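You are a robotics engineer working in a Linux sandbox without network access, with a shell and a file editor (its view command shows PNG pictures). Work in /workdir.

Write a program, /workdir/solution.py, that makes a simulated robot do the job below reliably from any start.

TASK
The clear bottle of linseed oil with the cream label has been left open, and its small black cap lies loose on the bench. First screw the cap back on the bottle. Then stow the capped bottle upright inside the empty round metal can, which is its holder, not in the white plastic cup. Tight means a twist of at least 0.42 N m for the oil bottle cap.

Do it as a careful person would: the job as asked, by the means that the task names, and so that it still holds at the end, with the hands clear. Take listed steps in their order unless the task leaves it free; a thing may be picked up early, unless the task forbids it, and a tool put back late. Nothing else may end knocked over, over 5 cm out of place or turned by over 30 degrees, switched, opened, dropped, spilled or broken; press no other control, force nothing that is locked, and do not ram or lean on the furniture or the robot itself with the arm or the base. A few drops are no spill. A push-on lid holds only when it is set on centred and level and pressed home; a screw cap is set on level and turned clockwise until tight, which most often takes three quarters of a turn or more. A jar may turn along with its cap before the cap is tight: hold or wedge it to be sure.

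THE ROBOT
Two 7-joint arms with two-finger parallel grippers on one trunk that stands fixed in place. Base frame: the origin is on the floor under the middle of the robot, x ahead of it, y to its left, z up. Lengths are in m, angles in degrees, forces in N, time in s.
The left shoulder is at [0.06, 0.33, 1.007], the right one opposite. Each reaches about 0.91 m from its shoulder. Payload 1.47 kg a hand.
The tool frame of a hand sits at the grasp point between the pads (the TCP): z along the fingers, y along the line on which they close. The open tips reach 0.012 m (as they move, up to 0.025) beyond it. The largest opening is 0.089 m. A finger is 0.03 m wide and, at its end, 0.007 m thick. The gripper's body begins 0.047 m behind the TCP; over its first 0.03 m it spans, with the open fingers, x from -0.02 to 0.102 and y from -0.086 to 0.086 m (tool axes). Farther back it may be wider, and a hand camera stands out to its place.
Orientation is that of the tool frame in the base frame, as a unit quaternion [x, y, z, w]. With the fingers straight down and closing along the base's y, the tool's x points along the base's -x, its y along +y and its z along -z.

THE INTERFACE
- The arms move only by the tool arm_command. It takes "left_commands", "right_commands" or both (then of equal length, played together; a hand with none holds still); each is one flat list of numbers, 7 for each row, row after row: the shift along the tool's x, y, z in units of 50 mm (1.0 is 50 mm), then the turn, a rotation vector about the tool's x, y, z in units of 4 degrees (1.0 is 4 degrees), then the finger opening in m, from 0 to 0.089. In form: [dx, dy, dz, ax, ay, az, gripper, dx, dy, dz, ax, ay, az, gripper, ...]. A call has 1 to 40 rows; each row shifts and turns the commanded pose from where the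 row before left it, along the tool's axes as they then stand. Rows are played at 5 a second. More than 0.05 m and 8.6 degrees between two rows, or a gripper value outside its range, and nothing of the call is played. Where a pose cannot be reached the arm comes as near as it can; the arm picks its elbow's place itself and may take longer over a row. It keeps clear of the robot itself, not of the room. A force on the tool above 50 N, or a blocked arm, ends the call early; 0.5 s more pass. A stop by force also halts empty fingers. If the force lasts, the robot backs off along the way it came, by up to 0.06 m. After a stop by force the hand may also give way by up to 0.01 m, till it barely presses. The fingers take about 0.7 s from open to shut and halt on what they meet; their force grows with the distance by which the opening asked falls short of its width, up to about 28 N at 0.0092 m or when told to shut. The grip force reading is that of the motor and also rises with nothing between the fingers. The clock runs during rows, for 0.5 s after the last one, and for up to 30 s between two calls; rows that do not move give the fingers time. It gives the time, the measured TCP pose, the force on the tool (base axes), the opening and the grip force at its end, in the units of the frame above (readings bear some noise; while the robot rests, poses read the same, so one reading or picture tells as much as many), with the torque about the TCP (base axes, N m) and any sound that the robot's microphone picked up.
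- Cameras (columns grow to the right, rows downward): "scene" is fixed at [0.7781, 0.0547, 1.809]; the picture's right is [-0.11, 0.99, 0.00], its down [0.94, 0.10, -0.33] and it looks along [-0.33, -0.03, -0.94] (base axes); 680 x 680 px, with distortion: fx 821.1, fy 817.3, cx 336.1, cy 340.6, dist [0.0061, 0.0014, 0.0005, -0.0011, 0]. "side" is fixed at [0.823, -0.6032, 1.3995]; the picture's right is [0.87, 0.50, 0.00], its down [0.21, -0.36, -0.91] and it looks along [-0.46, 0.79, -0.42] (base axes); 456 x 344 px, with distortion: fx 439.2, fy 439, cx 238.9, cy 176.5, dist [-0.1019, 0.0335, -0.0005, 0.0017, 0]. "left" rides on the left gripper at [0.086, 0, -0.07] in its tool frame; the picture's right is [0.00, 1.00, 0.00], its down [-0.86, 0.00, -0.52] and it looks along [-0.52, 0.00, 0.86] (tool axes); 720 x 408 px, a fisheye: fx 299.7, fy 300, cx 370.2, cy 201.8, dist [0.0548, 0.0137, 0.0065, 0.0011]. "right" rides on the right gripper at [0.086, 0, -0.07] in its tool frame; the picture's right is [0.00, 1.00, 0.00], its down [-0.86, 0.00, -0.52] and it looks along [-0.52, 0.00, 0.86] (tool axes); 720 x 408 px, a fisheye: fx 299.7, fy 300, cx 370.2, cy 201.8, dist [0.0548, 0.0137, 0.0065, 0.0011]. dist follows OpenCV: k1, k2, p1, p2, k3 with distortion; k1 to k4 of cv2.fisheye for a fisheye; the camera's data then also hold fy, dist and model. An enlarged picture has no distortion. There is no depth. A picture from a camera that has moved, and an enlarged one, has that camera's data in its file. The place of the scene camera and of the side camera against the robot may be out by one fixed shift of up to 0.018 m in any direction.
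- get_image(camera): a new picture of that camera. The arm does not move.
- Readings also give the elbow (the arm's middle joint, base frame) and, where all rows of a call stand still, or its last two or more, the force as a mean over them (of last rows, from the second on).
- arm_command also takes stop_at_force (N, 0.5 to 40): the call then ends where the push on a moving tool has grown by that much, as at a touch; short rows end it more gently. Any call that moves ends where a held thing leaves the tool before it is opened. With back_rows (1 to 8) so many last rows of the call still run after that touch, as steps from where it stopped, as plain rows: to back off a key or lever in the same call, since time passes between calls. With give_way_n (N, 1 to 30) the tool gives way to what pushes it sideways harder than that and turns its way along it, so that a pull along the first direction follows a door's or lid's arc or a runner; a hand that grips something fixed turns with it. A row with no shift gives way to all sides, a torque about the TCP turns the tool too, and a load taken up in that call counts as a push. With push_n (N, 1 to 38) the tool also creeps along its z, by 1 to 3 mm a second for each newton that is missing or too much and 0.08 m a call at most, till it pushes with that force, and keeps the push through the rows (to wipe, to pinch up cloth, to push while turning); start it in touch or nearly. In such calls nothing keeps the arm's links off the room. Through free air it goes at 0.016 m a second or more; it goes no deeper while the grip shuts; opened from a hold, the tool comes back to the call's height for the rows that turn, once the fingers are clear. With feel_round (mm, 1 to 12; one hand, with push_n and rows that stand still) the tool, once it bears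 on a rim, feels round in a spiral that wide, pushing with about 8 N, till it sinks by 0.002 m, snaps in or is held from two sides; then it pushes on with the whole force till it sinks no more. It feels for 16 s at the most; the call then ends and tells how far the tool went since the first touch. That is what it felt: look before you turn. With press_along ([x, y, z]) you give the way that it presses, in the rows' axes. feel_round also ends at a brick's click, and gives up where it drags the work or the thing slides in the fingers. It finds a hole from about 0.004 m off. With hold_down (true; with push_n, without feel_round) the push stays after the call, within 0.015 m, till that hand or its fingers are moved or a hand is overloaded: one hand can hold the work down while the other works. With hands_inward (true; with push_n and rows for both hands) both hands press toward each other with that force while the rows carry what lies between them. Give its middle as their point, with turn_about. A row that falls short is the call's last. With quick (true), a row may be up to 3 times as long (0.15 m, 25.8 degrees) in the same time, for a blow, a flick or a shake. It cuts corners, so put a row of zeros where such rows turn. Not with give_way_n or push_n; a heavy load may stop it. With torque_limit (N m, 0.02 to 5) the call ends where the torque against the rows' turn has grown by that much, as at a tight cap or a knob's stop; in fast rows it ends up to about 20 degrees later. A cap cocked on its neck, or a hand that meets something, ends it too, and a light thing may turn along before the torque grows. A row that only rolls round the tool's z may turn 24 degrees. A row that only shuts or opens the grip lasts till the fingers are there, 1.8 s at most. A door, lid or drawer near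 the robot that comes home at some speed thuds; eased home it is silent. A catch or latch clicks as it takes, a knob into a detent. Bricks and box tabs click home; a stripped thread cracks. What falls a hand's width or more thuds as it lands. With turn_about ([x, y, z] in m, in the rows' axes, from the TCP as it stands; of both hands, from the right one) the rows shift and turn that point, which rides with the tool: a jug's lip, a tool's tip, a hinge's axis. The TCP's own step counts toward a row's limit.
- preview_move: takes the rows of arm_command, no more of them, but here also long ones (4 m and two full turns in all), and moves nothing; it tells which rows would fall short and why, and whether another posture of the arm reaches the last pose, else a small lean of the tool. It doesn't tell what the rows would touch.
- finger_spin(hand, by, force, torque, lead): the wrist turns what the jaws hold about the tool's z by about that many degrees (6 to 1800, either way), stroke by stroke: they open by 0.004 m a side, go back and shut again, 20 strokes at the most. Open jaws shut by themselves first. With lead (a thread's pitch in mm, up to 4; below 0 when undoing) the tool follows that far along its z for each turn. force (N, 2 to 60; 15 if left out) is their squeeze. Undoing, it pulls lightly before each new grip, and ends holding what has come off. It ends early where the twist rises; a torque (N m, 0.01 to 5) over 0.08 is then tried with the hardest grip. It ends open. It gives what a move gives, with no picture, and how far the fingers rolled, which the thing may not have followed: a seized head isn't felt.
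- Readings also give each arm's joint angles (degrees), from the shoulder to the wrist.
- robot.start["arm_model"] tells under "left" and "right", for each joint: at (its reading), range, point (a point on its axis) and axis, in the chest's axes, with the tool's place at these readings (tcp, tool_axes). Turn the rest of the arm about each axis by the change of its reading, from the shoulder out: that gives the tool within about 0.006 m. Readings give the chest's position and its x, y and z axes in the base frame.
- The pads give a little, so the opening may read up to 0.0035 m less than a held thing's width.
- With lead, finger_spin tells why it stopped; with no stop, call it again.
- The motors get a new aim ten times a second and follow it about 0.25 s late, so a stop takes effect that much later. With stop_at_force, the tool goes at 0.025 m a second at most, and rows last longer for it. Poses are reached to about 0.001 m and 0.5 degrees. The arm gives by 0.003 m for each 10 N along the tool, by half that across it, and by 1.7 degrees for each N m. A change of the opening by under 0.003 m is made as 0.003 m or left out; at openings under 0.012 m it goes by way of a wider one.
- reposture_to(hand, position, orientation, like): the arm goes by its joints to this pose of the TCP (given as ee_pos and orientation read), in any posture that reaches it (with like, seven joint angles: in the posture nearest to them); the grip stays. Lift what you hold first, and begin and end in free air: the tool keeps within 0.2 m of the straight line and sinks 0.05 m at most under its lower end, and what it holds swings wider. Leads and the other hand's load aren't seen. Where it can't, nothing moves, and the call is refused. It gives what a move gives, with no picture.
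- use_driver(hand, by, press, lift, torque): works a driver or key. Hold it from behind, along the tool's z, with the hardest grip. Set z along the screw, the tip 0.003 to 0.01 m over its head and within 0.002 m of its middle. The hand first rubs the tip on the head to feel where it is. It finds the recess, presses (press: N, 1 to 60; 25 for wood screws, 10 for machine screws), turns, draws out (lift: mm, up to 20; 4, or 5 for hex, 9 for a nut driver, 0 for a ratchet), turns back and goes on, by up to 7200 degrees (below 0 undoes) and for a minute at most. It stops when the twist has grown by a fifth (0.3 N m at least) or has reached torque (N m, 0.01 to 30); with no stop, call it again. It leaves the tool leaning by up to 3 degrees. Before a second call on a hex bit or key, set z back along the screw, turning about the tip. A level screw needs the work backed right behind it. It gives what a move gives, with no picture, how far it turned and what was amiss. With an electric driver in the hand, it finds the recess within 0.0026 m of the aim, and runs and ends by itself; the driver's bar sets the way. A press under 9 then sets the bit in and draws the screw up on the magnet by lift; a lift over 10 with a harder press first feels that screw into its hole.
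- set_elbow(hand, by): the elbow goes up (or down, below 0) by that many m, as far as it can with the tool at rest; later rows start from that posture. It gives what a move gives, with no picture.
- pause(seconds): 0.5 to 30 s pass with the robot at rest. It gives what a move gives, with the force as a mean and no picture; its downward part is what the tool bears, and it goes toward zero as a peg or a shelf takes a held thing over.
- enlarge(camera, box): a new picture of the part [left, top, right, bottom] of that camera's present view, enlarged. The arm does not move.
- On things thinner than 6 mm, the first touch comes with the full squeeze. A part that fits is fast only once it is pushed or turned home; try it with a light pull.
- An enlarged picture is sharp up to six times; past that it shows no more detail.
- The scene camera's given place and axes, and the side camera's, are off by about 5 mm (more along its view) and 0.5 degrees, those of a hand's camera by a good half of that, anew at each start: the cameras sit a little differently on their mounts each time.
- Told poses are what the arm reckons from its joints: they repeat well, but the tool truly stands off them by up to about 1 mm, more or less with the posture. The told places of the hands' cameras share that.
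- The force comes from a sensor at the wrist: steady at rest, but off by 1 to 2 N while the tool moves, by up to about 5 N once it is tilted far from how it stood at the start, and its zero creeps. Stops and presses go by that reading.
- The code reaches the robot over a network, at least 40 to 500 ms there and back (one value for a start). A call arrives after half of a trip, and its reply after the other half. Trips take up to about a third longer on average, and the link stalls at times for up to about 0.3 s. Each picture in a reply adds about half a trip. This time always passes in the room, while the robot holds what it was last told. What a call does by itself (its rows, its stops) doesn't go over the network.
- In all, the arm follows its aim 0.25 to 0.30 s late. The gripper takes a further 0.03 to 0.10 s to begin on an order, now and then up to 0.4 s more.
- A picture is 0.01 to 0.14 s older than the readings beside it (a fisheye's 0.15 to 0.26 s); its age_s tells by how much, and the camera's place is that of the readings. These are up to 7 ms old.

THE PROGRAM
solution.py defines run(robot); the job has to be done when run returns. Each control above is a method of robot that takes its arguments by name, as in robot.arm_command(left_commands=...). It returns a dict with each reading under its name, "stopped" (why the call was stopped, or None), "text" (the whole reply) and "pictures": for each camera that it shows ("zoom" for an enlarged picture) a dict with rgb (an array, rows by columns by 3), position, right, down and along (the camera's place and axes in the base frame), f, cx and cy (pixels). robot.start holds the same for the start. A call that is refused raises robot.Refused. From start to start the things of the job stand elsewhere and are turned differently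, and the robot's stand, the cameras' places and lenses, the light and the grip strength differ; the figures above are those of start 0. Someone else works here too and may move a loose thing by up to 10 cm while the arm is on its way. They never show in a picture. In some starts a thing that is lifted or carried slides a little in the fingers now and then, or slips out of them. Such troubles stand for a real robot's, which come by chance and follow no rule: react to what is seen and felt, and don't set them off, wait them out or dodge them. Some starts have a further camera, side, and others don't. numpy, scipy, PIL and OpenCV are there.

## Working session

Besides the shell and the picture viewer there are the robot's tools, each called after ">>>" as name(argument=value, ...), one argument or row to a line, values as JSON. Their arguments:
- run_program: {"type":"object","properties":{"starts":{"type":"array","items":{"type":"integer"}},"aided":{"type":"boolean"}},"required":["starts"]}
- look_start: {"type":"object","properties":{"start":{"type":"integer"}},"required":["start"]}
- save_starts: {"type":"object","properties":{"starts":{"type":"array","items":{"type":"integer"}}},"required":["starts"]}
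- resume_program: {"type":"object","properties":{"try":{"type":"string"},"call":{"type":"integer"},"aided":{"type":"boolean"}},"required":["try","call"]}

Start 0 reads:
t: 0.0
left_ee_pos: [0.3479, 0.1796, 1.2378]
left_orientation: [0.0, 1.0, 0.0, 0.0]
left_ft_force: [0.0, 0.0, 0.0]
left_moment: [0.0, 0.0, 0.0]
left_gripper_width: 0.0887
left_grasp_force: 0.0
left_joint angles: [65.2, -22.9, -24.6, 90.7, -9.9, 110.0, -141.1]
left_elbow: [0.051, 0.4031, 1.2948]
right_ee_pos: [0.3783, -0.1013, 1.218]
right_orientation: [0.001, 1.0, 0.0, 0.0]
right_ft_force: [0.0, 0.0, 0.0]
right_moment: [0.0, 0.0, 0.0]
right_gripper_width: 0.0887
right_grasp_force: 0.0
right_joint angles: [40.0, -9.6, -3.6, 85.2, -0.6, 104.3, -143.7]
right_elbow: [0.064, -0.3309, 1.305]
chest position: [-0.0001, -0.0001, 1.0071]
chest axes: [[1.0, -0.0004, 0.0], [0.0004, 1.0, 0.0], [0.0, 0.0, 1.0]]
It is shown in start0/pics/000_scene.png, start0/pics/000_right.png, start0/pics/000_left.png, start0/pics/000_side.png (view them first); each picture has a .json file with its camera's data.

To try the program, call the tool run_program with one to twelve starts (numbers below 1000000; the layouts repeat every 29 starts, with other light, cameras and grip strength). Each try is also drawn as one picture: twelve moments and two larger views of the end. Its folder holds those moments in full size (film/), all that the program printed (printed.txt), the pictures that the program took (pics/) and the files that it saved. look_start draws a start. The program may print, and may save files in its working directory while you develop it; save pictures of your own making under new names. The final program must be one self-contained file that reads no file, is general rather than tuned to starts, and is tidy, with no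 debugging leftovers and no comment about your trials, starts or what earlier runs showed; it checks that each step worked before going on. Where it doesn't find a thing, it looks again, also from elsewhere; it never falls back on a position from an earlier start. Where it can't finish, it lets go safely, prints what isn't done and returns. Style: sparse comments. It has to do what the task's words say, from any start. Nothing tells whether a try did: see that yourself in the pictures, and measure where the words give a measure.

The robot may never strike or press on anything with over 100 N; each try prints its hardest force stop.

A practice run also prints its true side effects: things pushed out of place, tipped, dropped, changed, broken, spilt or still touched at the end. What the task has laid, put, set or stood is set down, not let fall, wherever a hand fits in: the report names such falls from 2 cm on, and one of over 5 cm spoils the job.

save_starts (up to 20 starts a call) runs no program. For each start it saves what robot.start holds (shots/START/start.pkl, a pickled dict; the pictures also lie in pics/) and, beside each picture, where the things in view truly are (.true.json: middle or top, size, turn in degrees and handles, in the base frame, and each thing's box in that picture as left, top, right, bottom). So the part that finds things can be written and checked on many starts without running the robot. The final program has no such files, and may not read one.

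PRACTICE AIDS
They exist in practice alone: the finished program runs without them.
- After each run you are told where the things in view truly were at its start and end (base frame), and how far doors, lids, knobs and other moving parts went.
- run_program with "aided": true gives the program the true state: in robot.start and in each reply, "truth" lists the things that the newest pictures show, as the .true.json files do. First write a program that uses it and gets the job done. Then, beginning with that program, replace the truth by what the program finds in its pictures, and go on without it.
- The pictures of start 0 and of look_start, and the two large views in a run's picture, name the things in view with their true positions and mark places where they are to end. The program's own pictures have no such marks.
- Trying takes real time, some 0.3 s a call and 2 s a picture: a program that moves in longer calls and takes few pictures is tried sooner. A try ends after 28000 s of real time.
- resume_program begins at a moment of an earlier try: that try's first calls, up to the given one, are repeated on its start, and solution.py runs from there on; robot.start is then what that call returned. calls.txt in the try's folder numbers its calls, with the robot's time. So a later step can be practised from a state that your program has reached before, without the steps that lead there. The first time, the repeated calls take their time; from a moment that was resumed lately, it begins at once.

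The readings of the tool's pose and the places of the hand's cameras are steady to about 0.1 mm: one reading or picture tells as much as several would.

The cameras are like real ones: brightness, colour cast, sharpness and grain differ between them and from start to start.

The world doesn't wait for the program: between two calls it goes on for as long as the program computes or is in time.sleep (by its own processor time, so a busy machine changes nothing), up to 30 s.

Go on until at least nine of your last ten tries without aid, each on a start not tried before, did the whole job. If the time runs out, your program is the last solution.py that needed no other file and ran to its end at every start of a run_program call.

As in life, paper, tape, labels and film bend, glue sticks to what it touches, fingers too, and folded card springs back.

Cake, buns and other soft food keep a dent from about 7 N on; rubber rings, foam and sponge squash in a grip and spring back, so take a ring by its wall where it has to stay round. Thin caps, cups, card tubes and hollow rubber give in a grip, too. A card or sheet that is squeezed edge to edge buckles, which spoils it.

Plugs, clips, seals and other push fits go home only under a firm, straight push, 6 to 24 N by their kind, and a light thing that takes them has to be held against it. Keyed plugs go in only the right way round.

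```bash
cd /workdir; ls -laR . | head -50; cat start0/pics/*.json; python3 -c "import cv2, numpy, scipy; print(cv2.__version__, numpy.__version__, scipy.__version__)"; nproc; free -g
```

```text
.:
total 16
drwxr-xr-x  4 agent agent 4096 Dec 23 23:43 .
drwxr-xr-x 22 root  root  4096 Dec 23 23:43 ..
drwxr-xr-x  2 agent agent 4096 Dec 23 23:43 pics
drwxr-xr-x  3 agent agent 4096 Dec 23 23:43 start0

./pics:
total 8
drwxr-xr-x 2 agent agent 4096 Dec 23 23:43 .
drwxr-xr-x 4 agent agent 4096 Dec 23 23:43 ..

./start0:
total 12
drwxr-xr-x 3 agent agent 4096 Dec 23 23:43 .
drwxr-xr-x 4 agent agent 4096 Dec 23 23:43 ..
drwxr-xr-x 2 agent agent 4096 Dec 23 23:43 pics

./start0/pics:
total 1396
drwxr-xr-x 2 agent agent   4096 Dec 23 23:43 .
drwxr-xr-x 3 agent agent   4096 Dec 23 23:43 ..
-rw-r--r-- 1 agent agent    270 Jan  1  1970 000_left.json
-rw-r--r-- 1 agent agent 314818 Jan  1  1970 000_left.png
-rw-r--r-- 1 agent agent    271 Jan  1  1970 000_right.json
-rw-r--r-- 1 agent agent 328797 Jan  1  1970 000_right.png
-rw-r--r-- 1 agent agent    275 Jan  1  1970 000_scene.json
-rw-r--r-- 1 agent agent 558695 Jan  1  1970 000_scene.png
-rw-r--r-- 1 agent agent    274 Jan  1  1970 000_side.json
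-rw-r--r-- 1 agent agent 192948 Jan  1  1970 000_side.png
{"position": [0.2619, 0.1791, 1.3078], "right": [0.0009, 1.0, -0.0002], "down": [0.8553, -0.0006, 0.518], "along": [0.518, -0.0006, -0.8553], "f": 299.7, "cx": 370.2, "cy": 201.8, "fy": 300.0, "dist": [0.0548, 0.0137, 0.0065, 0.0011], "model": "fisheye", "age_s": 0.174}{"position": [0.2919, -0.102, 1.2874], "right": [0.0016, 1.0, 0.0004], "down": [0.8553, -0.0016, 0.5181], "along": [0.5181, -0.0006, -0.8553], "f": 299.7, "cx": 370.2, "cy": 201.8, "fy": 300.0, "dist": [0.0548, 0.0137, 0.0065, 0.0011], "model": "fisheye", "age_s": 0.183}{"position": [0.7781, 0.0547, 1.809], "right": [-0.1052, 0.9944, 0.0], "down": [0.9389, 0.0993, -0.3296], "along": [-0.3278, -0.0347, -0.9441], "f": 821.1, "cx": 336.1, "cy": 340.6, "fy": 817.3, "dist": [0.0061, 0.0014, 0.0005, -0.0011, 0], "model": "radial", "age_s": 0.019}{"position": [0.823, -0.6032, 1.3995], "right": [0.8652, 0.5015, 0.0], "down": [0.2091, -0.3607, -0.909], "along": [-0.4558, 0.7864, -0.4169], "f": 439.2, "cx": 238.9, "cy": 176.5, "fy": 439.0, "dist": [-0.1019, 0.0335, -0.0005, 0.0017, 0], "model": "radial", "age_s": 0.04}4.12.0 2.3.5 1.16.1
2
               total        used        free      shared  buff/cache   available
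Mem:               3           0           3           0           0           3
Swap:              0           0           0
```

View /workdir/start0/pics/000_scene.png

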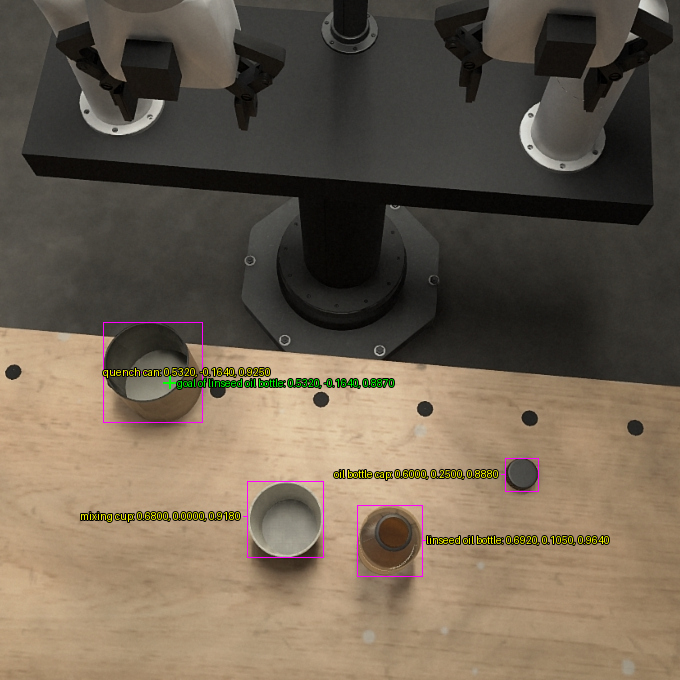

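View /workdir/start0/pics/000_right.png

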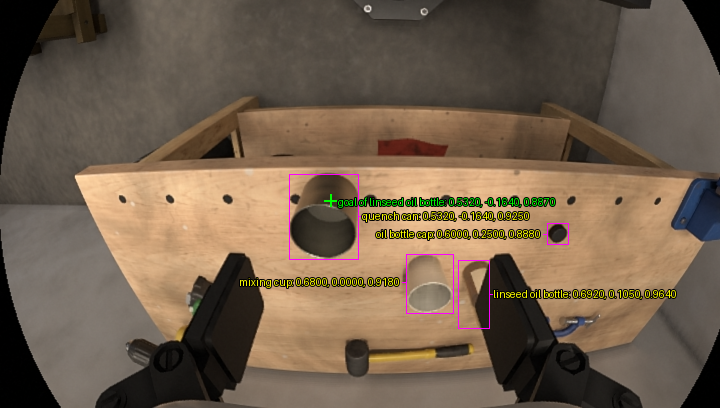

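View /workdir/start0/pics/000_left.png

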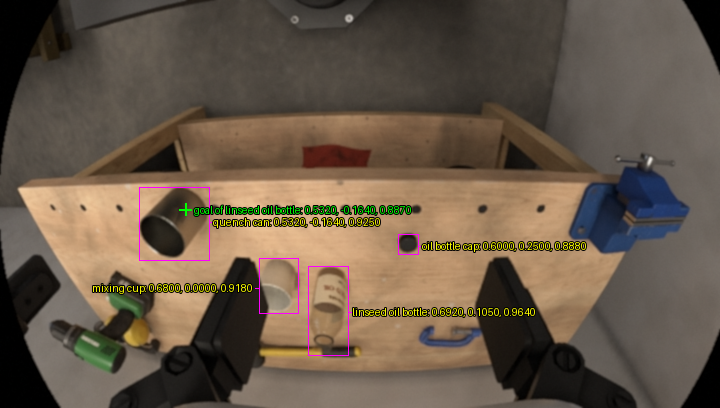

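View /workdir/start0/pics/000_side.png

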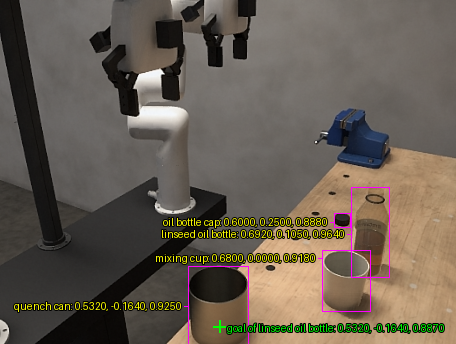

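>>> save_starts(
  starts=[0,1,2,3,4,5,6,7,8,9,10,11,12,13,14,15,16,17,18,19],
)

```text
shots/0: start.pkl, pics/000_scene.true.json, pics/000_right.true.json, pics/000_left.true.json, pics/000_side.true.json
shots/1: start.pkl, pics/000_scene.true.json, pics/000_right.true.json, pics/000_left.true.json, pics/000_side.true.json
shots/2: start.pkl, pics/000_scene.true.json, pics/000_right.true.json, pics/000_left.true.json, pics/000_side.true.json
shots/3: start.pkl, pics/000_scene.true.json, pics/000_right.true.json, pics/000_left.true.json, pics/000_side.true.json
shots/4: start.pkl, pics/000_scene.true.json, pics/000_right.true.json, pics/000_left.true.json, pics/000_side.true.json
shots/5: start.pkl, pics/000_scene.true.json, pics/000_right.true.json, pics/000_left.true.json, pics/000_side.true.json
shots/6: start.pkl, pics/000_scene.true.json, pics/000_right.true.json, pics/000_left.true.json, pics/000_side.true.json
shots/7: start.pkl, pics/000_scene.true.json, pics/000_right.true.json, pics/000_left.true.json, pics/000_side.true.json
shots/8: start.pkl, pics/000_scene.true.json, pics/000_right.true.json, pics/000_left.true.json, pics/000_side.true.json
shots/9: start.pkl, pics/000_scene.true.json, pics/000_right.true.json, pics/000_left.true.json, pics/000_side.true.json
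shots/10: start.pkl, pics/000_scene.true.json, pics/000_right.true.json, pics/000_left.true.json, pics/000_side.true.json
shots/11: start.pkl, pics/000_scene.true.json, pics/000_right.true.json, pics/000_left.true.json, pics/000_side.true.json
shots/12: start.pkl, pics/000_scene.true.json, pics/000_right.true.json, pics/000_left.true.json, pics/000_side.true.json
shots/13: start.pkl, pics/000_scene.true.json, pics/000_right.true.json, pics/000_left.true.json, pics/000_side.true.json
shots/14: start.pkl, pics/000_scene.true.json, pics/000_right.true.json, pics/000_left.true.json, pics/000_side.true.json
shots/15: start.pkl, pics/000_scene.true.json, pics/000_right.true.json, pics/000_left.true.json, pics/000_side.true.json
shots/16: start.pkl, pics/000_scene.true.json, pics/000_right.true.json, pics/000_left.true.json, pics/000_side.true.json
shots/17: start.pkl, pics/000_scene.true.json, pics/000_right.true.json, pics/000_left.true.json, pics/000_side.true.json
shots/18: start.pkl, pics/000_scene.true.json, pics/000_right.true.json, pics/000_left.true.json, pics/000_side.true.json
shots/19: start.pkl, pics/000_scene.true.json, pics/000_right.true.json, pics/000_left.true.json, pics/000_side.true.json
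```

```bash
cd /workdir; cat shots/0/pics/000_scene.true.json; echo; cat shots/0/pics/000_left.true.json; echo; python3 -c "
import pickle
s=pickle.load(open('shots/0/start.pkl','rb'))
for k,v in s.items():
    if k=='pictures':
        for c,p in v.items(): print(c,{a:(b if a!='rgb' else (b.shape,b.dtype)) for a,b in p.items()})
    else: print(k,':',v)
"; ls shots/1 shots/1/pics
```

```text
{"time_s": 0.0, "things": [{"name": "linseed oil bottle", "centre": [0.692, 0.105, 0.964], "size": [0.06, 0.06, 0.168], "yaw": -152.0, "tilt": 0, "foot_top_z": [0.88, 1.048], "box": [357, 505, 422, 576]}, {"name": "quench can", "centre": [0.532, -0.164, 0.925], "size": [0.09, 0.09, 0.09], "yaw": 55.0, "tilt": 0, "foot_top_z": [0.88, 0.97], "box": [103, 322, 202, 422]}, {"name": "oil bottle cap", "centre": [0.6, 0.25, 0.888], "size": [0.034, 0.034, 0.016], "yaw": 180.0, "tilt": 0, "foot_top_z": [0.88, 0.896], "box": [505, 458, 538, 491]}, {"name": "mixing cup", "centre": [0.68, 0.0, 0.918], "size": [0.076, 0.074, 0.075], "yaw": 180.0, "tilt": 0, "foot_top_z": [0.88, 0.955], "box": [247, 481, 323, 557]}]}
{"time_s": 0.0, "things": [{"name": "linseed oil bottle", "centre": [0.692, 0.105, 0.964], "size": [0.06, 0.06, 0.168], "yaw": -152.0, "tilt": 0, "foot_top_z": [0.88, 1.048], "box": [308, 266, 348, 355]}, {"name": "quench can", "centre": [0.532, -0.164, 0.925], "size": [0.09, 0.09, 0.09], "yaw": 55.0, "tilt": 0, "foot_top_z": [0.88, 0.97], "box": [139, 187, 209, 260]}, {"name": "oil bottle cap", "centre": [0.6, 0.25, 0.888], "size": [0.034, 0.034, 0.016], "yaw": 180.0, "tilt": 0, "foot_top_z": [0.88, 0.896], "box": [398, 234, 418, 254]}, {"name": "mixing cup", "centre": [0.68, 0.0, 0.918], "size": [0.076, 0.074, 0.075], "yaw": 180.0, "tilt": 0, "foot_top_z": [0.88, 0.955], "box": [259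, 258, 298, 313]}]}
stopped : None
text : t: 0.0
left_ee_pos: [0.3479, 0.1796, 1.2378]
left_orientation: [0.0, 1.0, 0.0, 0.0]
left_ft_force: [0.0, 0.0, 0.0]
left_moment: [0.0, 0.0, 0.0]
left_gripper_width: 0.0887
left_grasp_force: 0.0
left_joint angles: [65.2, -22.9, -24.6, 90.7, -9.9, 110.0, -141.1]
left_elbow: [0.051, 0.4031, 1.2948]
right_ee_pos: [0.3783, -0.1013, 1.218]
right_orientation: [0.001, 1.0, 0.0, 0.0]
right_ft_force: [0.0, 0.0, 0.0]
right_moment: [0.0, 0.0, 0.0]
right_gripper_width: 0.0887
right_grasp_force: 0.0
right_joint angles: [40.0, -9.6, -3.6, 85.2, -0.6, 104.3, -143.7]
right_elbow: [0.064, -0.3309, 1.305]
chest position: [-0.0001, -0.0001, 1.0071]
chest axes: [[1.0, -0.0004, 0.0], [0.0004, 1.0, 0.0], [0.0, 0.0, 1.0]]
t : 0.0
left_ee_pos : [0.3479, 0.1796, 1.2378]
left_orientation : [0.0, 1.0, 0.0, 0.0]
left_ft_force : [0.0, 0.0, 0.0]
left_moment : [0.0, 0.0, 0.0]
left_gripper_width : 0.0887
left_grasp_force : 0.0
left_joint angles : [65.2, -22.9, -24.6, 90.7, -9.9, 110.0, -141.1]
left_elbow : [0.051, 0.4031, 1.2948]
right_ee_pos : [0.3783, -0.1013, 1.218]
right_orientation : [0.001, 1.0, 0.0, 0.0]
right_ft_force : [0.0, 0.0, 0.0]
right_moment : [0.0, 0.0, 0.0]
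right_gripper_width : 0.0887
right_grasp_force : 0.0
right_joint angles : [40.0, -9.6, -3.6, 85.2, -0.6, 104.3, -143.7]
right_elbow : [0.064, -0.3309, 1.305]
chest position : [-0.0001, -0.0001, 1.0071]
chest axes : [[1.0, -0.0004, 0.0], [0.0004, 1.0, 0.0], [0.0, 0.0, 1.0]]
scene {'position': array([0.7781, 0.0547, 1.809 ]), 'right': array([-0.1052,  0.9944,  0.    ]), 'down': array([ 0.9389,  0.0993, -0.3296]), 'along': array([-0.3278, -0.0347, -0.9441]), 'f': 821.1, 'cx': 336.1, 'cy': 340.6, 'fy': 817.3, 'dist': array([ 0.0061,  0.0014,  0.0005, -0.0011,  0.    ]), 'model': 'radial', 'age_s': 0.019, 'rgb': ((680, 680, 3), dtype('uint8'))}
right {'position': array([ 0.2919, -0.102 ,  1.2874]), 'right': array([1.6e-03, 1.0e+00, 4.0e-04]), 'down': array([ 0.8553, -0.0016,  0.5181]), 'along': array([ 5.181e-01, -6.000e-04, -8.553e-01]), 'f': 299.7, 'cx': 370.2, 'cy': 201.8, 'fy': 300.0, 'dist': array([0.0548, 0.0137, 0.0065, 0.0011]), 'model': 'fisheye', 'age_s': 0.183, 'rgb': ((408, 720, 3), dtype('uint8'))}
left {'position': array([0.2619, 0.1791, 1.3078]), 'right': array([ 9.e-04,  1.e+00, -2.e-04]), 'down': array([ 8.553e-01, -6.000e-04,  5.180e-01]), 'along': array([ 5.180e-01, -6.000e-04, -8.553e-01]), 'f': 299.7, 'cx': 370.2, 'cy': 201.8, 'fy': 300.0, 'dist': array([0.0548, 0.0137, 0.0065, 0.0011]), 'model': 'fisheye', 'age_s': 0.174, 'rgb': ((408, 720, 3), dtype('uint8'))}
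side {'position': array([ 0.823 , -0.6032,  1.3995]), 'right': array([0.8652, 0.5015, 0.    ]), 'down': array([ 0.2091, -0.3607, -0.909 ]), 'along': array([-0.4558,  0.7864, -0.4169]), 'f': 439.2, 'cx': 238.9, 'cy': 176.5, 'fy': 439.0, 'dist': array([-0.1019,  0.0335, -0.0005,  0.0017,  0.    ]), 'model': 'radial', 'age_s': 0.04, 'rgb': ((344, 456, 3), dtype('uint8'))}
arm_model : {'left': {'at': [65.19, -22.91, -24.58, 90.69, -9.93, 110.05, -141.09], 'range': [[-175.0, 175.0], [-116.0, 118.0], [-175.0, 175.0], [-3.0, 181.0], [-175.0, 175.0], [-95.0, 178.0], [-175.0, 175.0]], 'point': [[0.06, 0.33, 0.0], [0.06, 0.33, 0.0], [0.0121, 0.4335, 0.2699], [0.0504, 0.4028, 0.2885], [0.2888, 0.2275, 0.4776], [0.2888, 0.2275, 0.4776], [0.348, 0.1798, 0.3806]], 'axis': [[0.0, 0.0, -1.0], [0.9077, 0.4197, 0.0], [0.1633, -0.3533, -0.9211], [0.6646, 0.7294, -0.1619], [-0.731, 0.59, -0.3428], [0.628, 0.7782, 0.0], [0.0, 0.0, 1.0]], 'slides': [False, False, False, False, False, False, False], 'tcp': [0.348, 0.1798, 0.2308], 'tool_axes': [[-1.0, 0.0, 0.0], [0.0, 1.0, 0.0], [0.0, 0.0, -1.0]]}, 'right': {'at': [40.01, -9.56, -3.63, 85.19, -0.61, 104.34, -143.68], 'range': [[-175.0, 175.0], [-116.0, 118.0], [-175.0, 175.0], [-3.0, 181.0], [-175.0, 175.0], [-95.0, 178.0], [-175.0, 175.0]], 'point': [[0.06, -0.33, 0.0], [0.06, -0.33, 0.0], [0.0227, -0.3613, 0.2889], [0.0645, -0.3306, 0.2976], [0.317, -0.1463, 0.4576], [0.317, -0.1463, 0.4576], [0.3782, -0.1013, 0.3606]], 'axis': [[0.0, 0.0, 1.0], [-0.643, 0.7659, 0.0], [-0.1271, -0.1067, 0.9861], [-0.5939, 0.8045, 0.0105], [0.781, 0.5733, 0.2478], [-0.5918, 0.8061, 0.0002], [0.0, 0.0003, -1.0]], 'slides': [False, False, False, False, False, False, False], 'tcp': [0.3782, -0.1012, 0.2108], 'tool_axes': [[-1.0, 0.0006, 0.0], [0.0006, 1.0, 0.0003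], [0.0, 0.0003, -1.0]]}}
shots/1:
pics
start.pkl

shots/1/pics:
000_left.json
000_left.png
000_left.true.json
000_right.json
000_right.png
000_right.true.json
000_scene.json
000_scene.png
000_scene.true.json
000_side.json
000_side.png
000_side.true.json
```

```bash
cd /workdir; cat > /tmp/ov.py <<'E'
import pickle, json, glob, numpy as np, cv2, sys
ids=sorted(int(p.split('/')[1]) for p in glob.glob('shots/*'))
for i in ids:
    s=pickle.load(open(f'shots/{i}/start.pkl','rb'))
    th={}
    for f in glob.glob(f'shots/{i}/pics/*.true.json'):
        for t in json.load(open(f))['things']: th[t['name']]=t
    print(i, list(s['pictures']), 'L',s['left_ee_pos'],'R',s['right_ee_pos'],'chest',s['chest position'], s['chest axes'][0], 'scene',s['pictures']['scene']['position'],s['pictures']['scene']['along'],s['pictures']['scene']['f'],s['pictures']['scene']['rgb'].shape, s['pictures']['left']['rgb'].shape,s['pictures']['left']['f'],s['pictures']['left']['model'])
    for n,t in sorted(th.items()): print('    ',n,t['centre'],t['size'],t['yaw'],t['tilt'],t['foot_top_z'])
E
python3 /tmp/ov.py
```

```text
0 ['scene', 'right', 'left', 'side'] L [0.3479, 0.1796, 1.2378] R [0.3783, -0.1013, 1.218] chest [-0.0001, -0.0001, 1.0071] [1.0, -0.0004, 0.0] scene [0.7781 0.0547 1.809 ] [-0.3278 -0.0347 -0.9441] 821.1 (680, 680, 3) (408, 720, 3) 299.7 fisheye
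     linseed oil bottle [0.692, 0.105, 0.964] [0.06, 0.06, 0.168] -152.0 0 [0.88, 1.048]
     mixing cup [0.68, 0.0, 0.918] [0.076, 0.074, 0.075] 180.0 0 [0.88, 0.955]
     oil bottle cap [0.6, 0.25, 0.888] [0.034, 0.034, 0.016] 180.0 0 [0.88, 0.896]
     quench can [0.532, -0.164, 0.925] [0.09, 0.09, 0.09] 55.0 0 [0.88, 0.97]
1 ['scene', 'right', 'left', 'side'] L [0.346, 0.1837, 1.2628] R [0.3741, -0.1164, 1.2269] chest [-0.0001, -0.0001, 1.0072] [1.0, -0.0004, 0.0] scene [0.7066 0.0479 1.8398] [-0.2275  0.0373 -0.9731] 665.8 (680, 680, 3) (408, 720, 3) 299.7 fisheye
     linseed oil bottle [0.793, 0.023, 0.964] [0.06, 0.06, 0.168] -132.0 0 [0.88, 1.048]
     mixing cup [0.68, -0.1, 0.918] [0.076, 0.074, 0.075] 180.0 0 [0.88, 0.955]
     quench can [0.561, -0.036, 0.925] [0.09, 0.09, 0.09] -119.0 0 [0.88, 0.97]
2 ['scene', 'right', 'left', 'side'] L [0.3393, 0.195, 1.2244] R [0.2988, -0.1156, 1.2877] chest [0.0, -0.0001, 1.0069] [1.0, -0.0004, 0.0] scene [0.6389 0.136  1.8358] [-0.2344 -0.0924 -0.9677] 680.4 (680, 680, 3) (408, 720, 3) 299.7 fisheye
     linseed oil bottle [0.72, 0.071, 0.964] [0.06, 0.06, 0.168] -157.0 0 [0.88, 1.048]
     oil bottle cap [0.55, 0.2, 0.888] [0.034, 0.034, 0.016] 180.0 0 [0.88, 0.896]
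     quench can [0.493, -0.062, 0.925] [0.09, 0.09, 0.09] 32.0 0 [0.88, 0.97]
3 ['scene', 'right', 'left', 'side'] L [0.343, 0.1886, 1.2282] R [0.3526, -0.1706, 1.2528] chest [0.0001, -0.0002, 1.0072] [1.0, 0.0, 0.0] scene [0.7245 0.0691 1.8849] [-0.1675 -0.1388 -0.976 ] 644.8 (680, 680, 3) (408, 720, 3) 299.7 fisheye
     linseed oil bottle [0.774, 0.171, 0.964] [0.06, 0.06, 0.168] -15.0 0 [0.88, 1.048]
     oil bottle cap [0.55, 0.2, 0.888] [0.034, 0.034, 0.016] -180.0 0 [0.88, 0.896]
     quench can [0.651, -0.257, 0.925] [0.09, 0.09, 0.09] -21.0 0 [0.88, 0.97]
4 ['scene', 'right', 'left', 'side'] L [0.3529, 0.6033, 1.2321] R [0.3671, -0.1368, 1.1888] chest [0.0001, 0.0, 1.0069] [1.0, -0.0004, 0.0] scene [0.6583 0.2106 2.0371] [-0.1713 -0.173  -0.9699] 797.8 (680, 680, 3) (408, 720, 3) 299.7 fisheye
     linseed oil bottle [0.776, 0.147, 0.964] [0.06, 0.06, 0.168] 5.0 0 [0.88, 1.048]
     mixing cup [0.68, -0.05, 0.918] [0.076, 0.074, 0.075] 180.0 0 [0.88, 0.955]
     quench can [0.522, -0.245, 0.925] [0.09, 0.09, 0.09] 112.0 0 [0.88, 0.97]Traceback (most recent call last):
  File "/tmp/ov.py", line 9, in <module>
    for n,t in sorted(th.items()): print('    ',n,t['centre'],t['size'],t['yaw'],t['tilt'],t['foot_top_z'])
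                                                              ~^^^^^^^^
KeyError: 'size'
```

```bash
cd /workdir; mkdir -p dev; cat > dev/mont.py <<'E'
import cv2, numpy as np, sys
def mont(files, out, cols=4, w=480, labels=None):
    ims=[]
    for k,f in enumerate(files):
        im=cv2.imread(f) if isinstance(f,str) else f
        if im is None: im=np.zeros((100,100,3),np.uint8)
        im=cv2.resize(im,(w,int(im.shape[0]*w/im.shape[1])),interpolation=cv2.INTER_AREA if im.shape[1]>w else cv2.INTER_CUBIC)
        lab=labels[k] if labels else (f[-34:] if isinstance(f,str) else str(k))
        cv2.putText(im,str(lab),(4,16),0,0.5,(0,255,255),1)
        ims.append(im)
    h=max(i.shape[0] for i in ims)
    ims=[np.pad(i,((0,h-i.shape[0]),(0,0),(0,0))) for i in ims]
    while len(ims)%cols: ims.append(np.zeros_like(ims[0]))
    cv2.imwrite(out,np.vstack([np.hstack(ims[i:i+cols]) for i in range(0,len(ims),cols)]))
if __name__=='__main__':
    mont(sys.argv[4:],sys.argv[1],int(sys.argv[2]),int(sys.argv[3]))
E
python3 dev/mont.py /tmp/m1.png 5 400 $(for i in $(seq 0 19); do echo shots/$i/pics/000_scene.png; done)
python3 dev/mont.py /tmp/m2.png 4 500 $(for i in $(seq 0 19); do echo shots/$i/pics/000_left.png; done)
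python3 dev/mont.py /tmp/m3.png 5 400 $(for i in $(seq 0 19); do echo shots/$i/pics/000_side.png; done)
```

```text
(no output)
```

```bash
cd /workdir; cat > /tmp/ov.py <<'E'
import pickle, json, glob, numpy as np, cv2, sys
ids=sorted(int(p.split('/')[1]) for p in glob.glob('shots/*'))
for i in ids:
    if i<int(sys.argv[1]): continue
    s=pickle.load(open(f'shots/{i}/start.pkl','rb'))
    th={}
    for f in glob.glob(f'shots/{i}/pics/*.true.json'):
        for t in json.load(open(f))['things']:
            th.setdefault(t['name'],t).setdefault('cams',[]).append(f.split('_')[-1][:-10])
    print(i, 'side' in s['pictures'], 'L',s['left_ee_pos'],'R',s['right_ee_pos'],s['chest position'][2], 'scene',s['pictures']['scene']['position'],s['pictures']['scene']['f'],s['pictures']['scene']['rgb'].shape[:2], s['pictures']['left']['rgb'].shape[:2],s['pictures']['left']['f'])
    for n,t in sorted(th.items()): print('    ',[v for k,v in t.items() if k!='box'])
E
python3 /tmp/ov.py 0
```

```text
0 True L [0.3479, 0.1796, 1.2378] R [0.3783, -0.1013, 1.218] 1.0071 scene [0.7781 0.0547 1.809 ] 821.1 (680, 680) (408, 720) 299.7
     ['linseed oil bottle', [0.692, 0.105, 0.964], [0.06, 0.06, 0.168], -152.0, 0, [0.88, 1.048], ['side', 'scene', 'right', 'left']]
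     ['mixing cup', [0.68, 0.0, 0.918], [0.076, 0.074, 0.075], 180.0, 0, [0.88, 0.955], ['side', 'scene', 'right', 'left']]
     ['oil bottle cap', [0.6, 0.25, 0.888], [0.034, 0.034, 0.016], 180.0, 0, [0.88, 0.896], ['side', 'scene', 'right', 'left']]
     ['quench can', [0.532, -0.164, 0.925], [0.09, 0.09, 0.09], 55.0, 0, [0.88, 0.97], ['side', 'scene', 'right', 'left']]
1 True L [0.346, 0.1837, 1.2628] R [0.3741, -0.1164, 1.2269] 1.0072 scene [0.7066 0.0479 1.8398] 665.8 (680, 680) (408, 720) 299.7
     ['linseed oil bottle', [0.793, 0.023, 0.964], [0.06, 0.06, 0.168], -132.0, 0, [0.88, 1.048], ['side', 'scene', 'right', 'left']]
     ['mixing cup', [0.68, -0.1, 0.918], [0.076, 0.074, 0.075], 180.0, 0, [0.88, 0.955], ['side', 'scene', 'right', 'left']]
     ['quench can', [0.561, -0.036, 0.925], [0.09, 0.09, 0.09], -119.0, 0, [0.88, 0.97], ['side', 'scene', 'right', 'left']]
2 True L [0.3393, 0.195, 1.2244] R [0.2988, -0.1156, 1.2877] 1.0069 scene [0.6389 0.136  1.8358] 680.4 (680, 680) (408, 720) 299.7
     ['linseed oil bottle', [0.72, 0.071, 0.964], [0.06, 0.06, 0.168], -157.0, 0, [0.88, 1.048], ['side', 'scene', 'right', 'left']]
     ['oil bottle cap', [0.55, 0.2, 0.888], [0.034, 0.034, 0.016], 180.0, 0, [0.88, 0.896], ['side', 'scene', 'right', 'left']]
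     ['quench can', [0.493, -0.062, 0.925], [0.09, 0.09, 0.09], 32.0, 0, [0.88, 0.97], ['side', 'scene', 'right', 'left']]
3 True L [0.343, 0.1886, 1.2282] R [0.3526, -0.1706, 1.2528] 1.0072 scene [0.7245 0.0691 1.8849] 644.8 (680, 680) (408, 720) 299.7
     ['linseed oil bottle', [0.774, 0.171, 0.964], [0.06, 0.06, 0.168], -15.0, 0, [0.88, 1.048], ['side', 'scene', 'right', 'left']]
     ['oil bottle cap', [0.55, 0.2, 0.888], [0.034, 0.034, 0.016], -180.0, 0, [0.88, 0.896], ['side', 'scene', 'right', 'left']]
     ['quench can', [0.651, -0.257, 0.925], [0.09, 0.09, 0.09], -21.0, 0, [0.88, 0.97], ['side', 'scene', 'right', 'left']]
4 True L [0.3529, 0.6033, 1.2321] R [0.3671, -0.1368, 1.1888] 1.0069 scene [0.6583 0.2106 2.0371] 797.8 (680, 680) (408, 720) 299.7
     ['linseed oil bottle', [0.776, 0.147, 0.964], [0.06, 0.06, 0.168], 5.0, 0, [0.88, 1.048], ['side', 'scene', 'right', 'left']]
     ['mixing cup', [0.68, -0.05, 0.918], [0.076, 0.074, 0.075], 180.0, 0, [0.88, 0.955], ['side', 'scene', 'right', 'left']]
     ['quench can', [0.522, -0.245, 0.925], [0.09, 0.09, 0.09], 112.0, 0, [0.88, 0.97], ['side', 'scene', 'right', 'left']]
     ['vice jaw', [0.483, 0.62, 0.95], 'slides', [-1.0, 0.0, 0.0], -0.0, [0.0, 0.08], ['side', 'scene', 'right', 'left']]
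     ['vice screw bar', [0.408, 0.62, 0.926], [[0.406, 0.62, 0.926]], 'turns', [-1.0, 0.0, 0.0], [0.424, 0.62, 0.926], 0.0, [0.0, 200.0], ['side', 'scene', 'right', 'left']]
5 True L [0.3535, 0.6029, 1.2048] R [0.3682, -0.133, 1.2036] 1.0069 scene [ 0.838  -0.1639  2.305 ] 799.7 (680, 680) (408, 720) 299.7
     ['linseed oil bottle', [0.677, 0.184, 0.964], [0.06, 0.06, 0.168], 100.0, 0, [0.88, 1.048], ['side', 'scene', 'right', 'left']]
     ['mixing cup', [0.63, -0.05, 0.918], [0.076, 0.074, 0.075], 180.0, 0, [0.88, 0.955], ['side', 'scene', 'right', 'left']]
     ['quench can', [0.498, -0.286, 0.925], [0.09, 0.09, 0.09], 28.0, 0, [0.88, 0.97], ['side', 'scene', 'right', 'left']]
     ['vice jaw', [0.433, 0.62, 0.95], 'slides', [-1.0, 0.0, 0.0], -0.0, [0.0, 0.08], ['side', 'scene', 'right', 'left']]
     ['vice screw bar', [0.358, 0.62, 0.926], [[0.356, 0.62, 0.926]], 'turns', [-1.0, 0.0, 0.0], [0.374, 0.62, 0.926], 0.0, [0.0, 200.0], ['side', 'scene', 'right', 'left']]
6 True L [0.3125, 0.0702, 1.2493] R [0.3373, -0.1993, 1.2416] 1.007 scene [ 0.5143 -0.015   2.2362] 815.3 (680, 680) (408, 720) 299.7
     ['linseed oil bottle', [0.61, 0.112, 0.964], [0.06, 0.06, 0.168], -13.0, 0, [0.88, 1.048], ['side', 'scene', 'right', 'left']]
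     ['oil bottle cap', [0.55, 0.2, 0.888], [0.034, 0.034, 0.016], -180.0, 0, [0.88, 0.896], ['side', 'scene', 'right', 'left']]
     ['quench can', [0.512, -0.332, 0.925], [0.09, 0.09, 0.09], 31.0, 0, [0.88, 0.97], ['side', 'scene', 'right', 'left']]
7 True L [0.3718, 0.1238, 1.2055] R [0.347, -0.1822, 1.241] 1.0069 scene [0.7734 0.0611 1.8759] 745.0 (680, 680) (408, 720) 299.7
     ['linseed oil bottle', [0.706, 0.043, 0.964], [0.06, 0.06, 0.168], 126.0, 0, [0.88, 1.048], ['side', 'scene', 'right', 'left']]
     ['mixing cup', [0.63, -0.05, 0.918], [0.076, 0.074, 0.075], 180.0, 0, [0.88, 0.955], ['side', 'scene', 'right', 'left']]
     ['oil bottle cap', [0.55, 0.2, 0.888], [0.034, 0.034, 0.016], 180.0, 0, [0.88, 0.896], ['side', 'scene', 'right', 'left']]
     ['quench can', [0.757, -0.247, 0.925], [0.09, 0.09, 0.09], -62.0, 0, [0.88, 0.97], ['side', 'scene', 'right', 'left']]
8 True L [0.3455, 0.1841, 1.2664] R [0.3494, -0.1771, 1.2438] 1.0071 scene [0.7192 0.0973 1.8998] 613.1 (680, 680) (408, 720) 299.7
     ['linseed oil bottle', [0.723, 0.221, 0.964], [0.06, 0.06, 0.168], -62.0, 0, [0.88, 1.048], ['side', 'scene', 'right', 'left']]
     ['oil bottle cap', [0.55, 0.25, 0.888], [0.034, 0.034, 0.016], -180.0, 0, [0.88, 0.896], ['side', 'scene', 'right', 'left']]
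     ['quench can', [0.571, -0.312, 0.925], [0.09, 0.09, 0.09], 84.0, 0, [0.88, 0.97], ['side', 'scene', 'right', 'left']]
9 True L [0.3063, 0.0946, 1.2514] R [0.352, -0.172, 1.2289] 1.0072 scene [ 0.7985 -0.0834  1.82  ] 766.1 (680, 680) (408, 720) 299.7
     ['linseed oil bottle', [0.643, 0.055, 0.964], [0.06, 0.06, 0.168], -134.0, 0, [0.88, 1.048], ['side', 'scene', 'right', 'left']]
     ['mixing cup', [0.63, -0.05, 0.918], [0.076, 0.074, 0.075], -180.0, 0, [0.88, 0.955], ['side', 'scene', 'right', 'left']]
     ['oil bottle cap', [0.55, 0.2, 0.888], [0.034, 0.034, 0.016], -180.0, 0, [0.88, 0.896], ['side', 'scene', 'right', 'left']]
     ['quench can', [0.641, -0.256, 0.925], [0.09, 0.09, 0.09], -53.0, 0, [0.88, 0.97], ['side', 'scene', 'right', 'left']]
10 True L [0.3475, 0.1802, 1.2635] R [0.3631, -0.1469, 1.1895] 1.0072 scene [0.7228 0.0284 2.2334] 917.7 (680, 680) (408, 720) 299.7
     ['linseed oil bottle', [0.717, 0.189, 0.964], [0.06, 0.06, 0.168], -54.0, 0, [0.88, 1.048], ['side', 'scene', 'right', 'left']]
     ['mixing cup', [0.63, 0.0, 0.918], [0.076, 0.074, 0.075], 180.0, 0, [0.88, 0.955], ['side', 'scene', 'right', 'left']]
     ['oil bottle cap', [0.55, 0.25, 0.888], [0.034, 0.034, 0.016], 180.0, 0, [0.88, 0.896], ['side', 'scene', 'right', 'left']]
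     ['quench can', [0.582, -0.247, 0.925], [0.09, 0.09, 0.09], -46.0, 0, [0.88, 0.97], ['side', 'scene', 'right', 'left']]
11 True L [0.4083, 0.5281, 1.1614] R [0.3199, -0.2258, 1.2761] 1.007 scene [0.6454 0.0696 2.0586] 764.5 (680, 680) (408, 720) 299.7
     ['linseed oil bottle', [0.595, 0.048, 0.964], [0.06, 0.06, 0.168], 73.0, 0, [0.88, 1.048], ['side', 'scene', 'right', 'left']]
     ['quench can', [0.507, -0.448, 0.925], [0.09, 0.09, 0.09], 36.0, 0, [0.88, 0.97], ['side', 'scene', 'right', 'left']]
     ['vice jaw', [0.433, 0.57, 0.95], 'slides', [-1.0, 0.0, 0.0], -0.0, [0.0, 0.08], ['side', 'scene', 'right', 'left']]
     ['vice screw bar', [0.358, 0.57, 0.926], [[0.356, 0.57, 0.926]], 'turns', [-1.0, 0.0, 0.0], [0.374, 0.57, 0.926], 0.0, [0.0, 200.0], ['side', 'scene', 'right', 'left']]
12 True L [0.3515, 0.173, 1.2417] R [0.3629, -0.1478, 1.2054] 1.0071 scene [0.7437 0.0824 1.8411] 699.6 (680, 680) (408, 720) 299.7
     ['linseed oil bottle', [0.694, 0.097, 0.964], [0.06, 0.06, 0.168], -52.0, 0, [0.88, 1.048], ['side', 'scene', 'right', 'left']]
     ['mixing cup', [0.63, 0.0, 0.918], [0.076, 0.074, 0.075], 180.0, 0, [0.88, 0.955], ['side', 'scene', 'right', 'left']]
     ['oil bottle cap', [0.55, 0.25, 0.888], [0.034, 0.034, 0.016], 180.0, 0, [0.88, 0.896], ['side', 'scene', 'right', 'left']]
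     ['quench can', [0.54, -0.21, 0.925], [0.09, 0.09, 0.09], -136.0, 0, [0.88, 0.97], ['side', 'scene', 'right', 'left']]
13 True L [0.37, 0.128, 1.2104] R [0.3186, -0.2282, 1.2711] 1.0072 scene [ 0.773  -0.0589  2.2737] 864.7 (680, 680) (408, 720) 299.7
     ['linseed oil bottle', [0.743, 0.102, 0.964], [0.06, 0.06, 0.168], 68.0, 0, [0.88, 1.048], ['side', 'scene', 'right', 'left']]
     ['oil bottle cap', [0.6, 0.2, 0.888], [0.034, 0.034, 0.016], 180.0, 0, [0.88, 0.896], ['side', 'scene', 'right', 'left']]
     ['quench can', [0.599, -0.411, 0.925], [0.09, 0.09, 0.09], -15.0, 0, [0.88, 0.97], ['side', 'scene', 'right', 'left']]
14 True L [0.3801, 0.0948, 1.19] R [0.3192, -0.2276, 1.2877] 1.007 scene [ 0.6573 -0.0303  1.8328] 657.2 (680, 680) (408, 720) 299.7
     ['linseed oil bottle', [0.602, 0.008, 0.964], [0.06, 0.06, 0.168], 115.0, 0, [0.88, 1.048], ['side', 'scene', 'right', 'left']]
     ['mixing cup', [0.63, -0.1, 0.918], [0.076, 0.074, 0.075], 180.0, 0, [0.88, 0.955], ['side', 'scene', 'right', 'left']]
     ['oil bottle cap', [0.55, 0.15, 0.888], [0.034, 0.034, 0.016], 180.0, 0, [0.88, 0.896], ['side', 'scene', 'right', 'left']]
     ['quench can', [0.516, -0.316, 0.925], [0.09, 0.09, 0.09], 4.0, 0, [0.88, 0.97], ['side', 'scene', 'right', 'left']]
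15 True L [0.3968, 0.5468, 1.235] R [0.3283, -0.213, 1.2418] 1.0071 scene [0.537  0.0274 2.0283] 849.3 (680, 680) (408, 720) 299.7
     ['linseed oil bottle', [0.627, 0.017, 0.964], [0.06, 0.06, 0.168], 44.0, 0, [0.88, 1.048], ['side', 'scene', 'right', 'left']]
     ['quench can', [0.489, -0.343, 0.925], [0.09, 0.09, 0.09], 7.0, 0, [0.88, 0.97], ['side', 'scene', 'right', 'left']]
     ['vice jaw', [0.433, 0.57, 0.95], 'slides', [-1.0, 0.0, 0.0], -0.0, [0.0, 0.08], ['side', 'scene', 'right', 'left']]
     ['vice screw bar', [0.358, 0.57, 0.926], [[0.356, 0.57, 0.926]], 'turns', [-1.0, 0.0, 0.0], [0.374, 0.57, 0.926], 0.0, [0.0, 200.0], ['side', 'scene', 'right', 'left']]
16 True L [0.3778, 0.5749, 1.1879] R [0.3375, -0.1986, 1.2662] 1.0072 scene [0.5383 0.1474 2.0711] 739.5 (680, 680) (408, 720) 299.7
     ['linseed oil bottle', [0.658, 0.164, 0.964], [0.06, 0.06, 0.168], -171.0, 0, [0.88, 1.048], ['side', 'scene', 'right', 'left']]
     ['quench can', [0.57, -0.403, 0.925], [0.09, 0.09, 0.09], -82.0, 0, [0.88, 0.97], ['side', 'scene', 'right', 'left']]
     ['vice jaw', [0.433, 0.62, 0.95], 'slides', [-1.0, 0.0, 0.0], -0.0, [0.0, 0.08], ['side', 'scene', 'right', 'left']]
     ['vice screw bar', [0.358, 0.62, 0.926], [[0.356, 0.62, 0.926]], 'turns', [-1.0, 0.0, 0.0], [0.374, 0.62, 0.926], 0.0, [0.0, 200.0], ['side', 'scene', 'right', 'left']]
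17 True L [0.3008, 0.1094, 1.283] R [0.2887, -0.139, 1.2732] 1.0071 scene [0.593  0.0608 1.9089] 512.0 (680, 680) (408, 720) 299.7
     ['linseed oil bottle', [0.667, 0.095, 0.964], [0.06, 0.06, 0.168], 177.0, 0, [0.88, 1.048], ['side', 'scene', 'right', 'left']]
     ['quench can', [0.825, -0.275, 0.925], [0.09, 0.09, 0.09], -103.0, 0, [0.88, 0.97], ['side', 'scene', 'right', 'left']]
18 True L [0.2728, 0.1677, 1.2594] R [0.3109, -0.0783, 1.2634] 1.0071 scene [0.7611 0.053  1.7956] 745.8 (680, 680) (408, 720) 299.7
     ['linseed oil bottle', [0.694, 0.075, 0.964], [0.06, 0.06, 0.168], -46.0, 0, [0.88, 1.048], ['side', 'scene', 'right', 'left']]
     ['quench can', [0.493, -0.06, 0.925], [0.09, 0.09, 0.09], 78.0, 0, [0.88, 0.97], ['side', 'scene', 'right', 'left']]
19 True L [0.3404, 0.1936, 1.2068] R [0.3575, -0.16, 1.2333] 1.0069 scene [0.7194 0.0907 2.21  ] 917.7 (680, 680) (408, 720) 299.7
     ['linseed oil bottle', [0.806, 0.163, 0.964], [0.06, 0.06, 0.168], 102.0, 0, [0.88, 1.048], ['side', 'scene', 'right', 'left']]
     ['oil bottle cap', [0.6, 0.25, 0.888], [0.034, 0.034, 0.016], 180.0, 0, [0.88, 0.896], ['side', 'scene', 'right', 'left']]
     ['quench can', [0.722, -0.169, 0.925], [0.09, 0.09, 0.09], 88.0, 0, [0.88, 0.97], ['side', 'scene', 'right', 'left']]
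```

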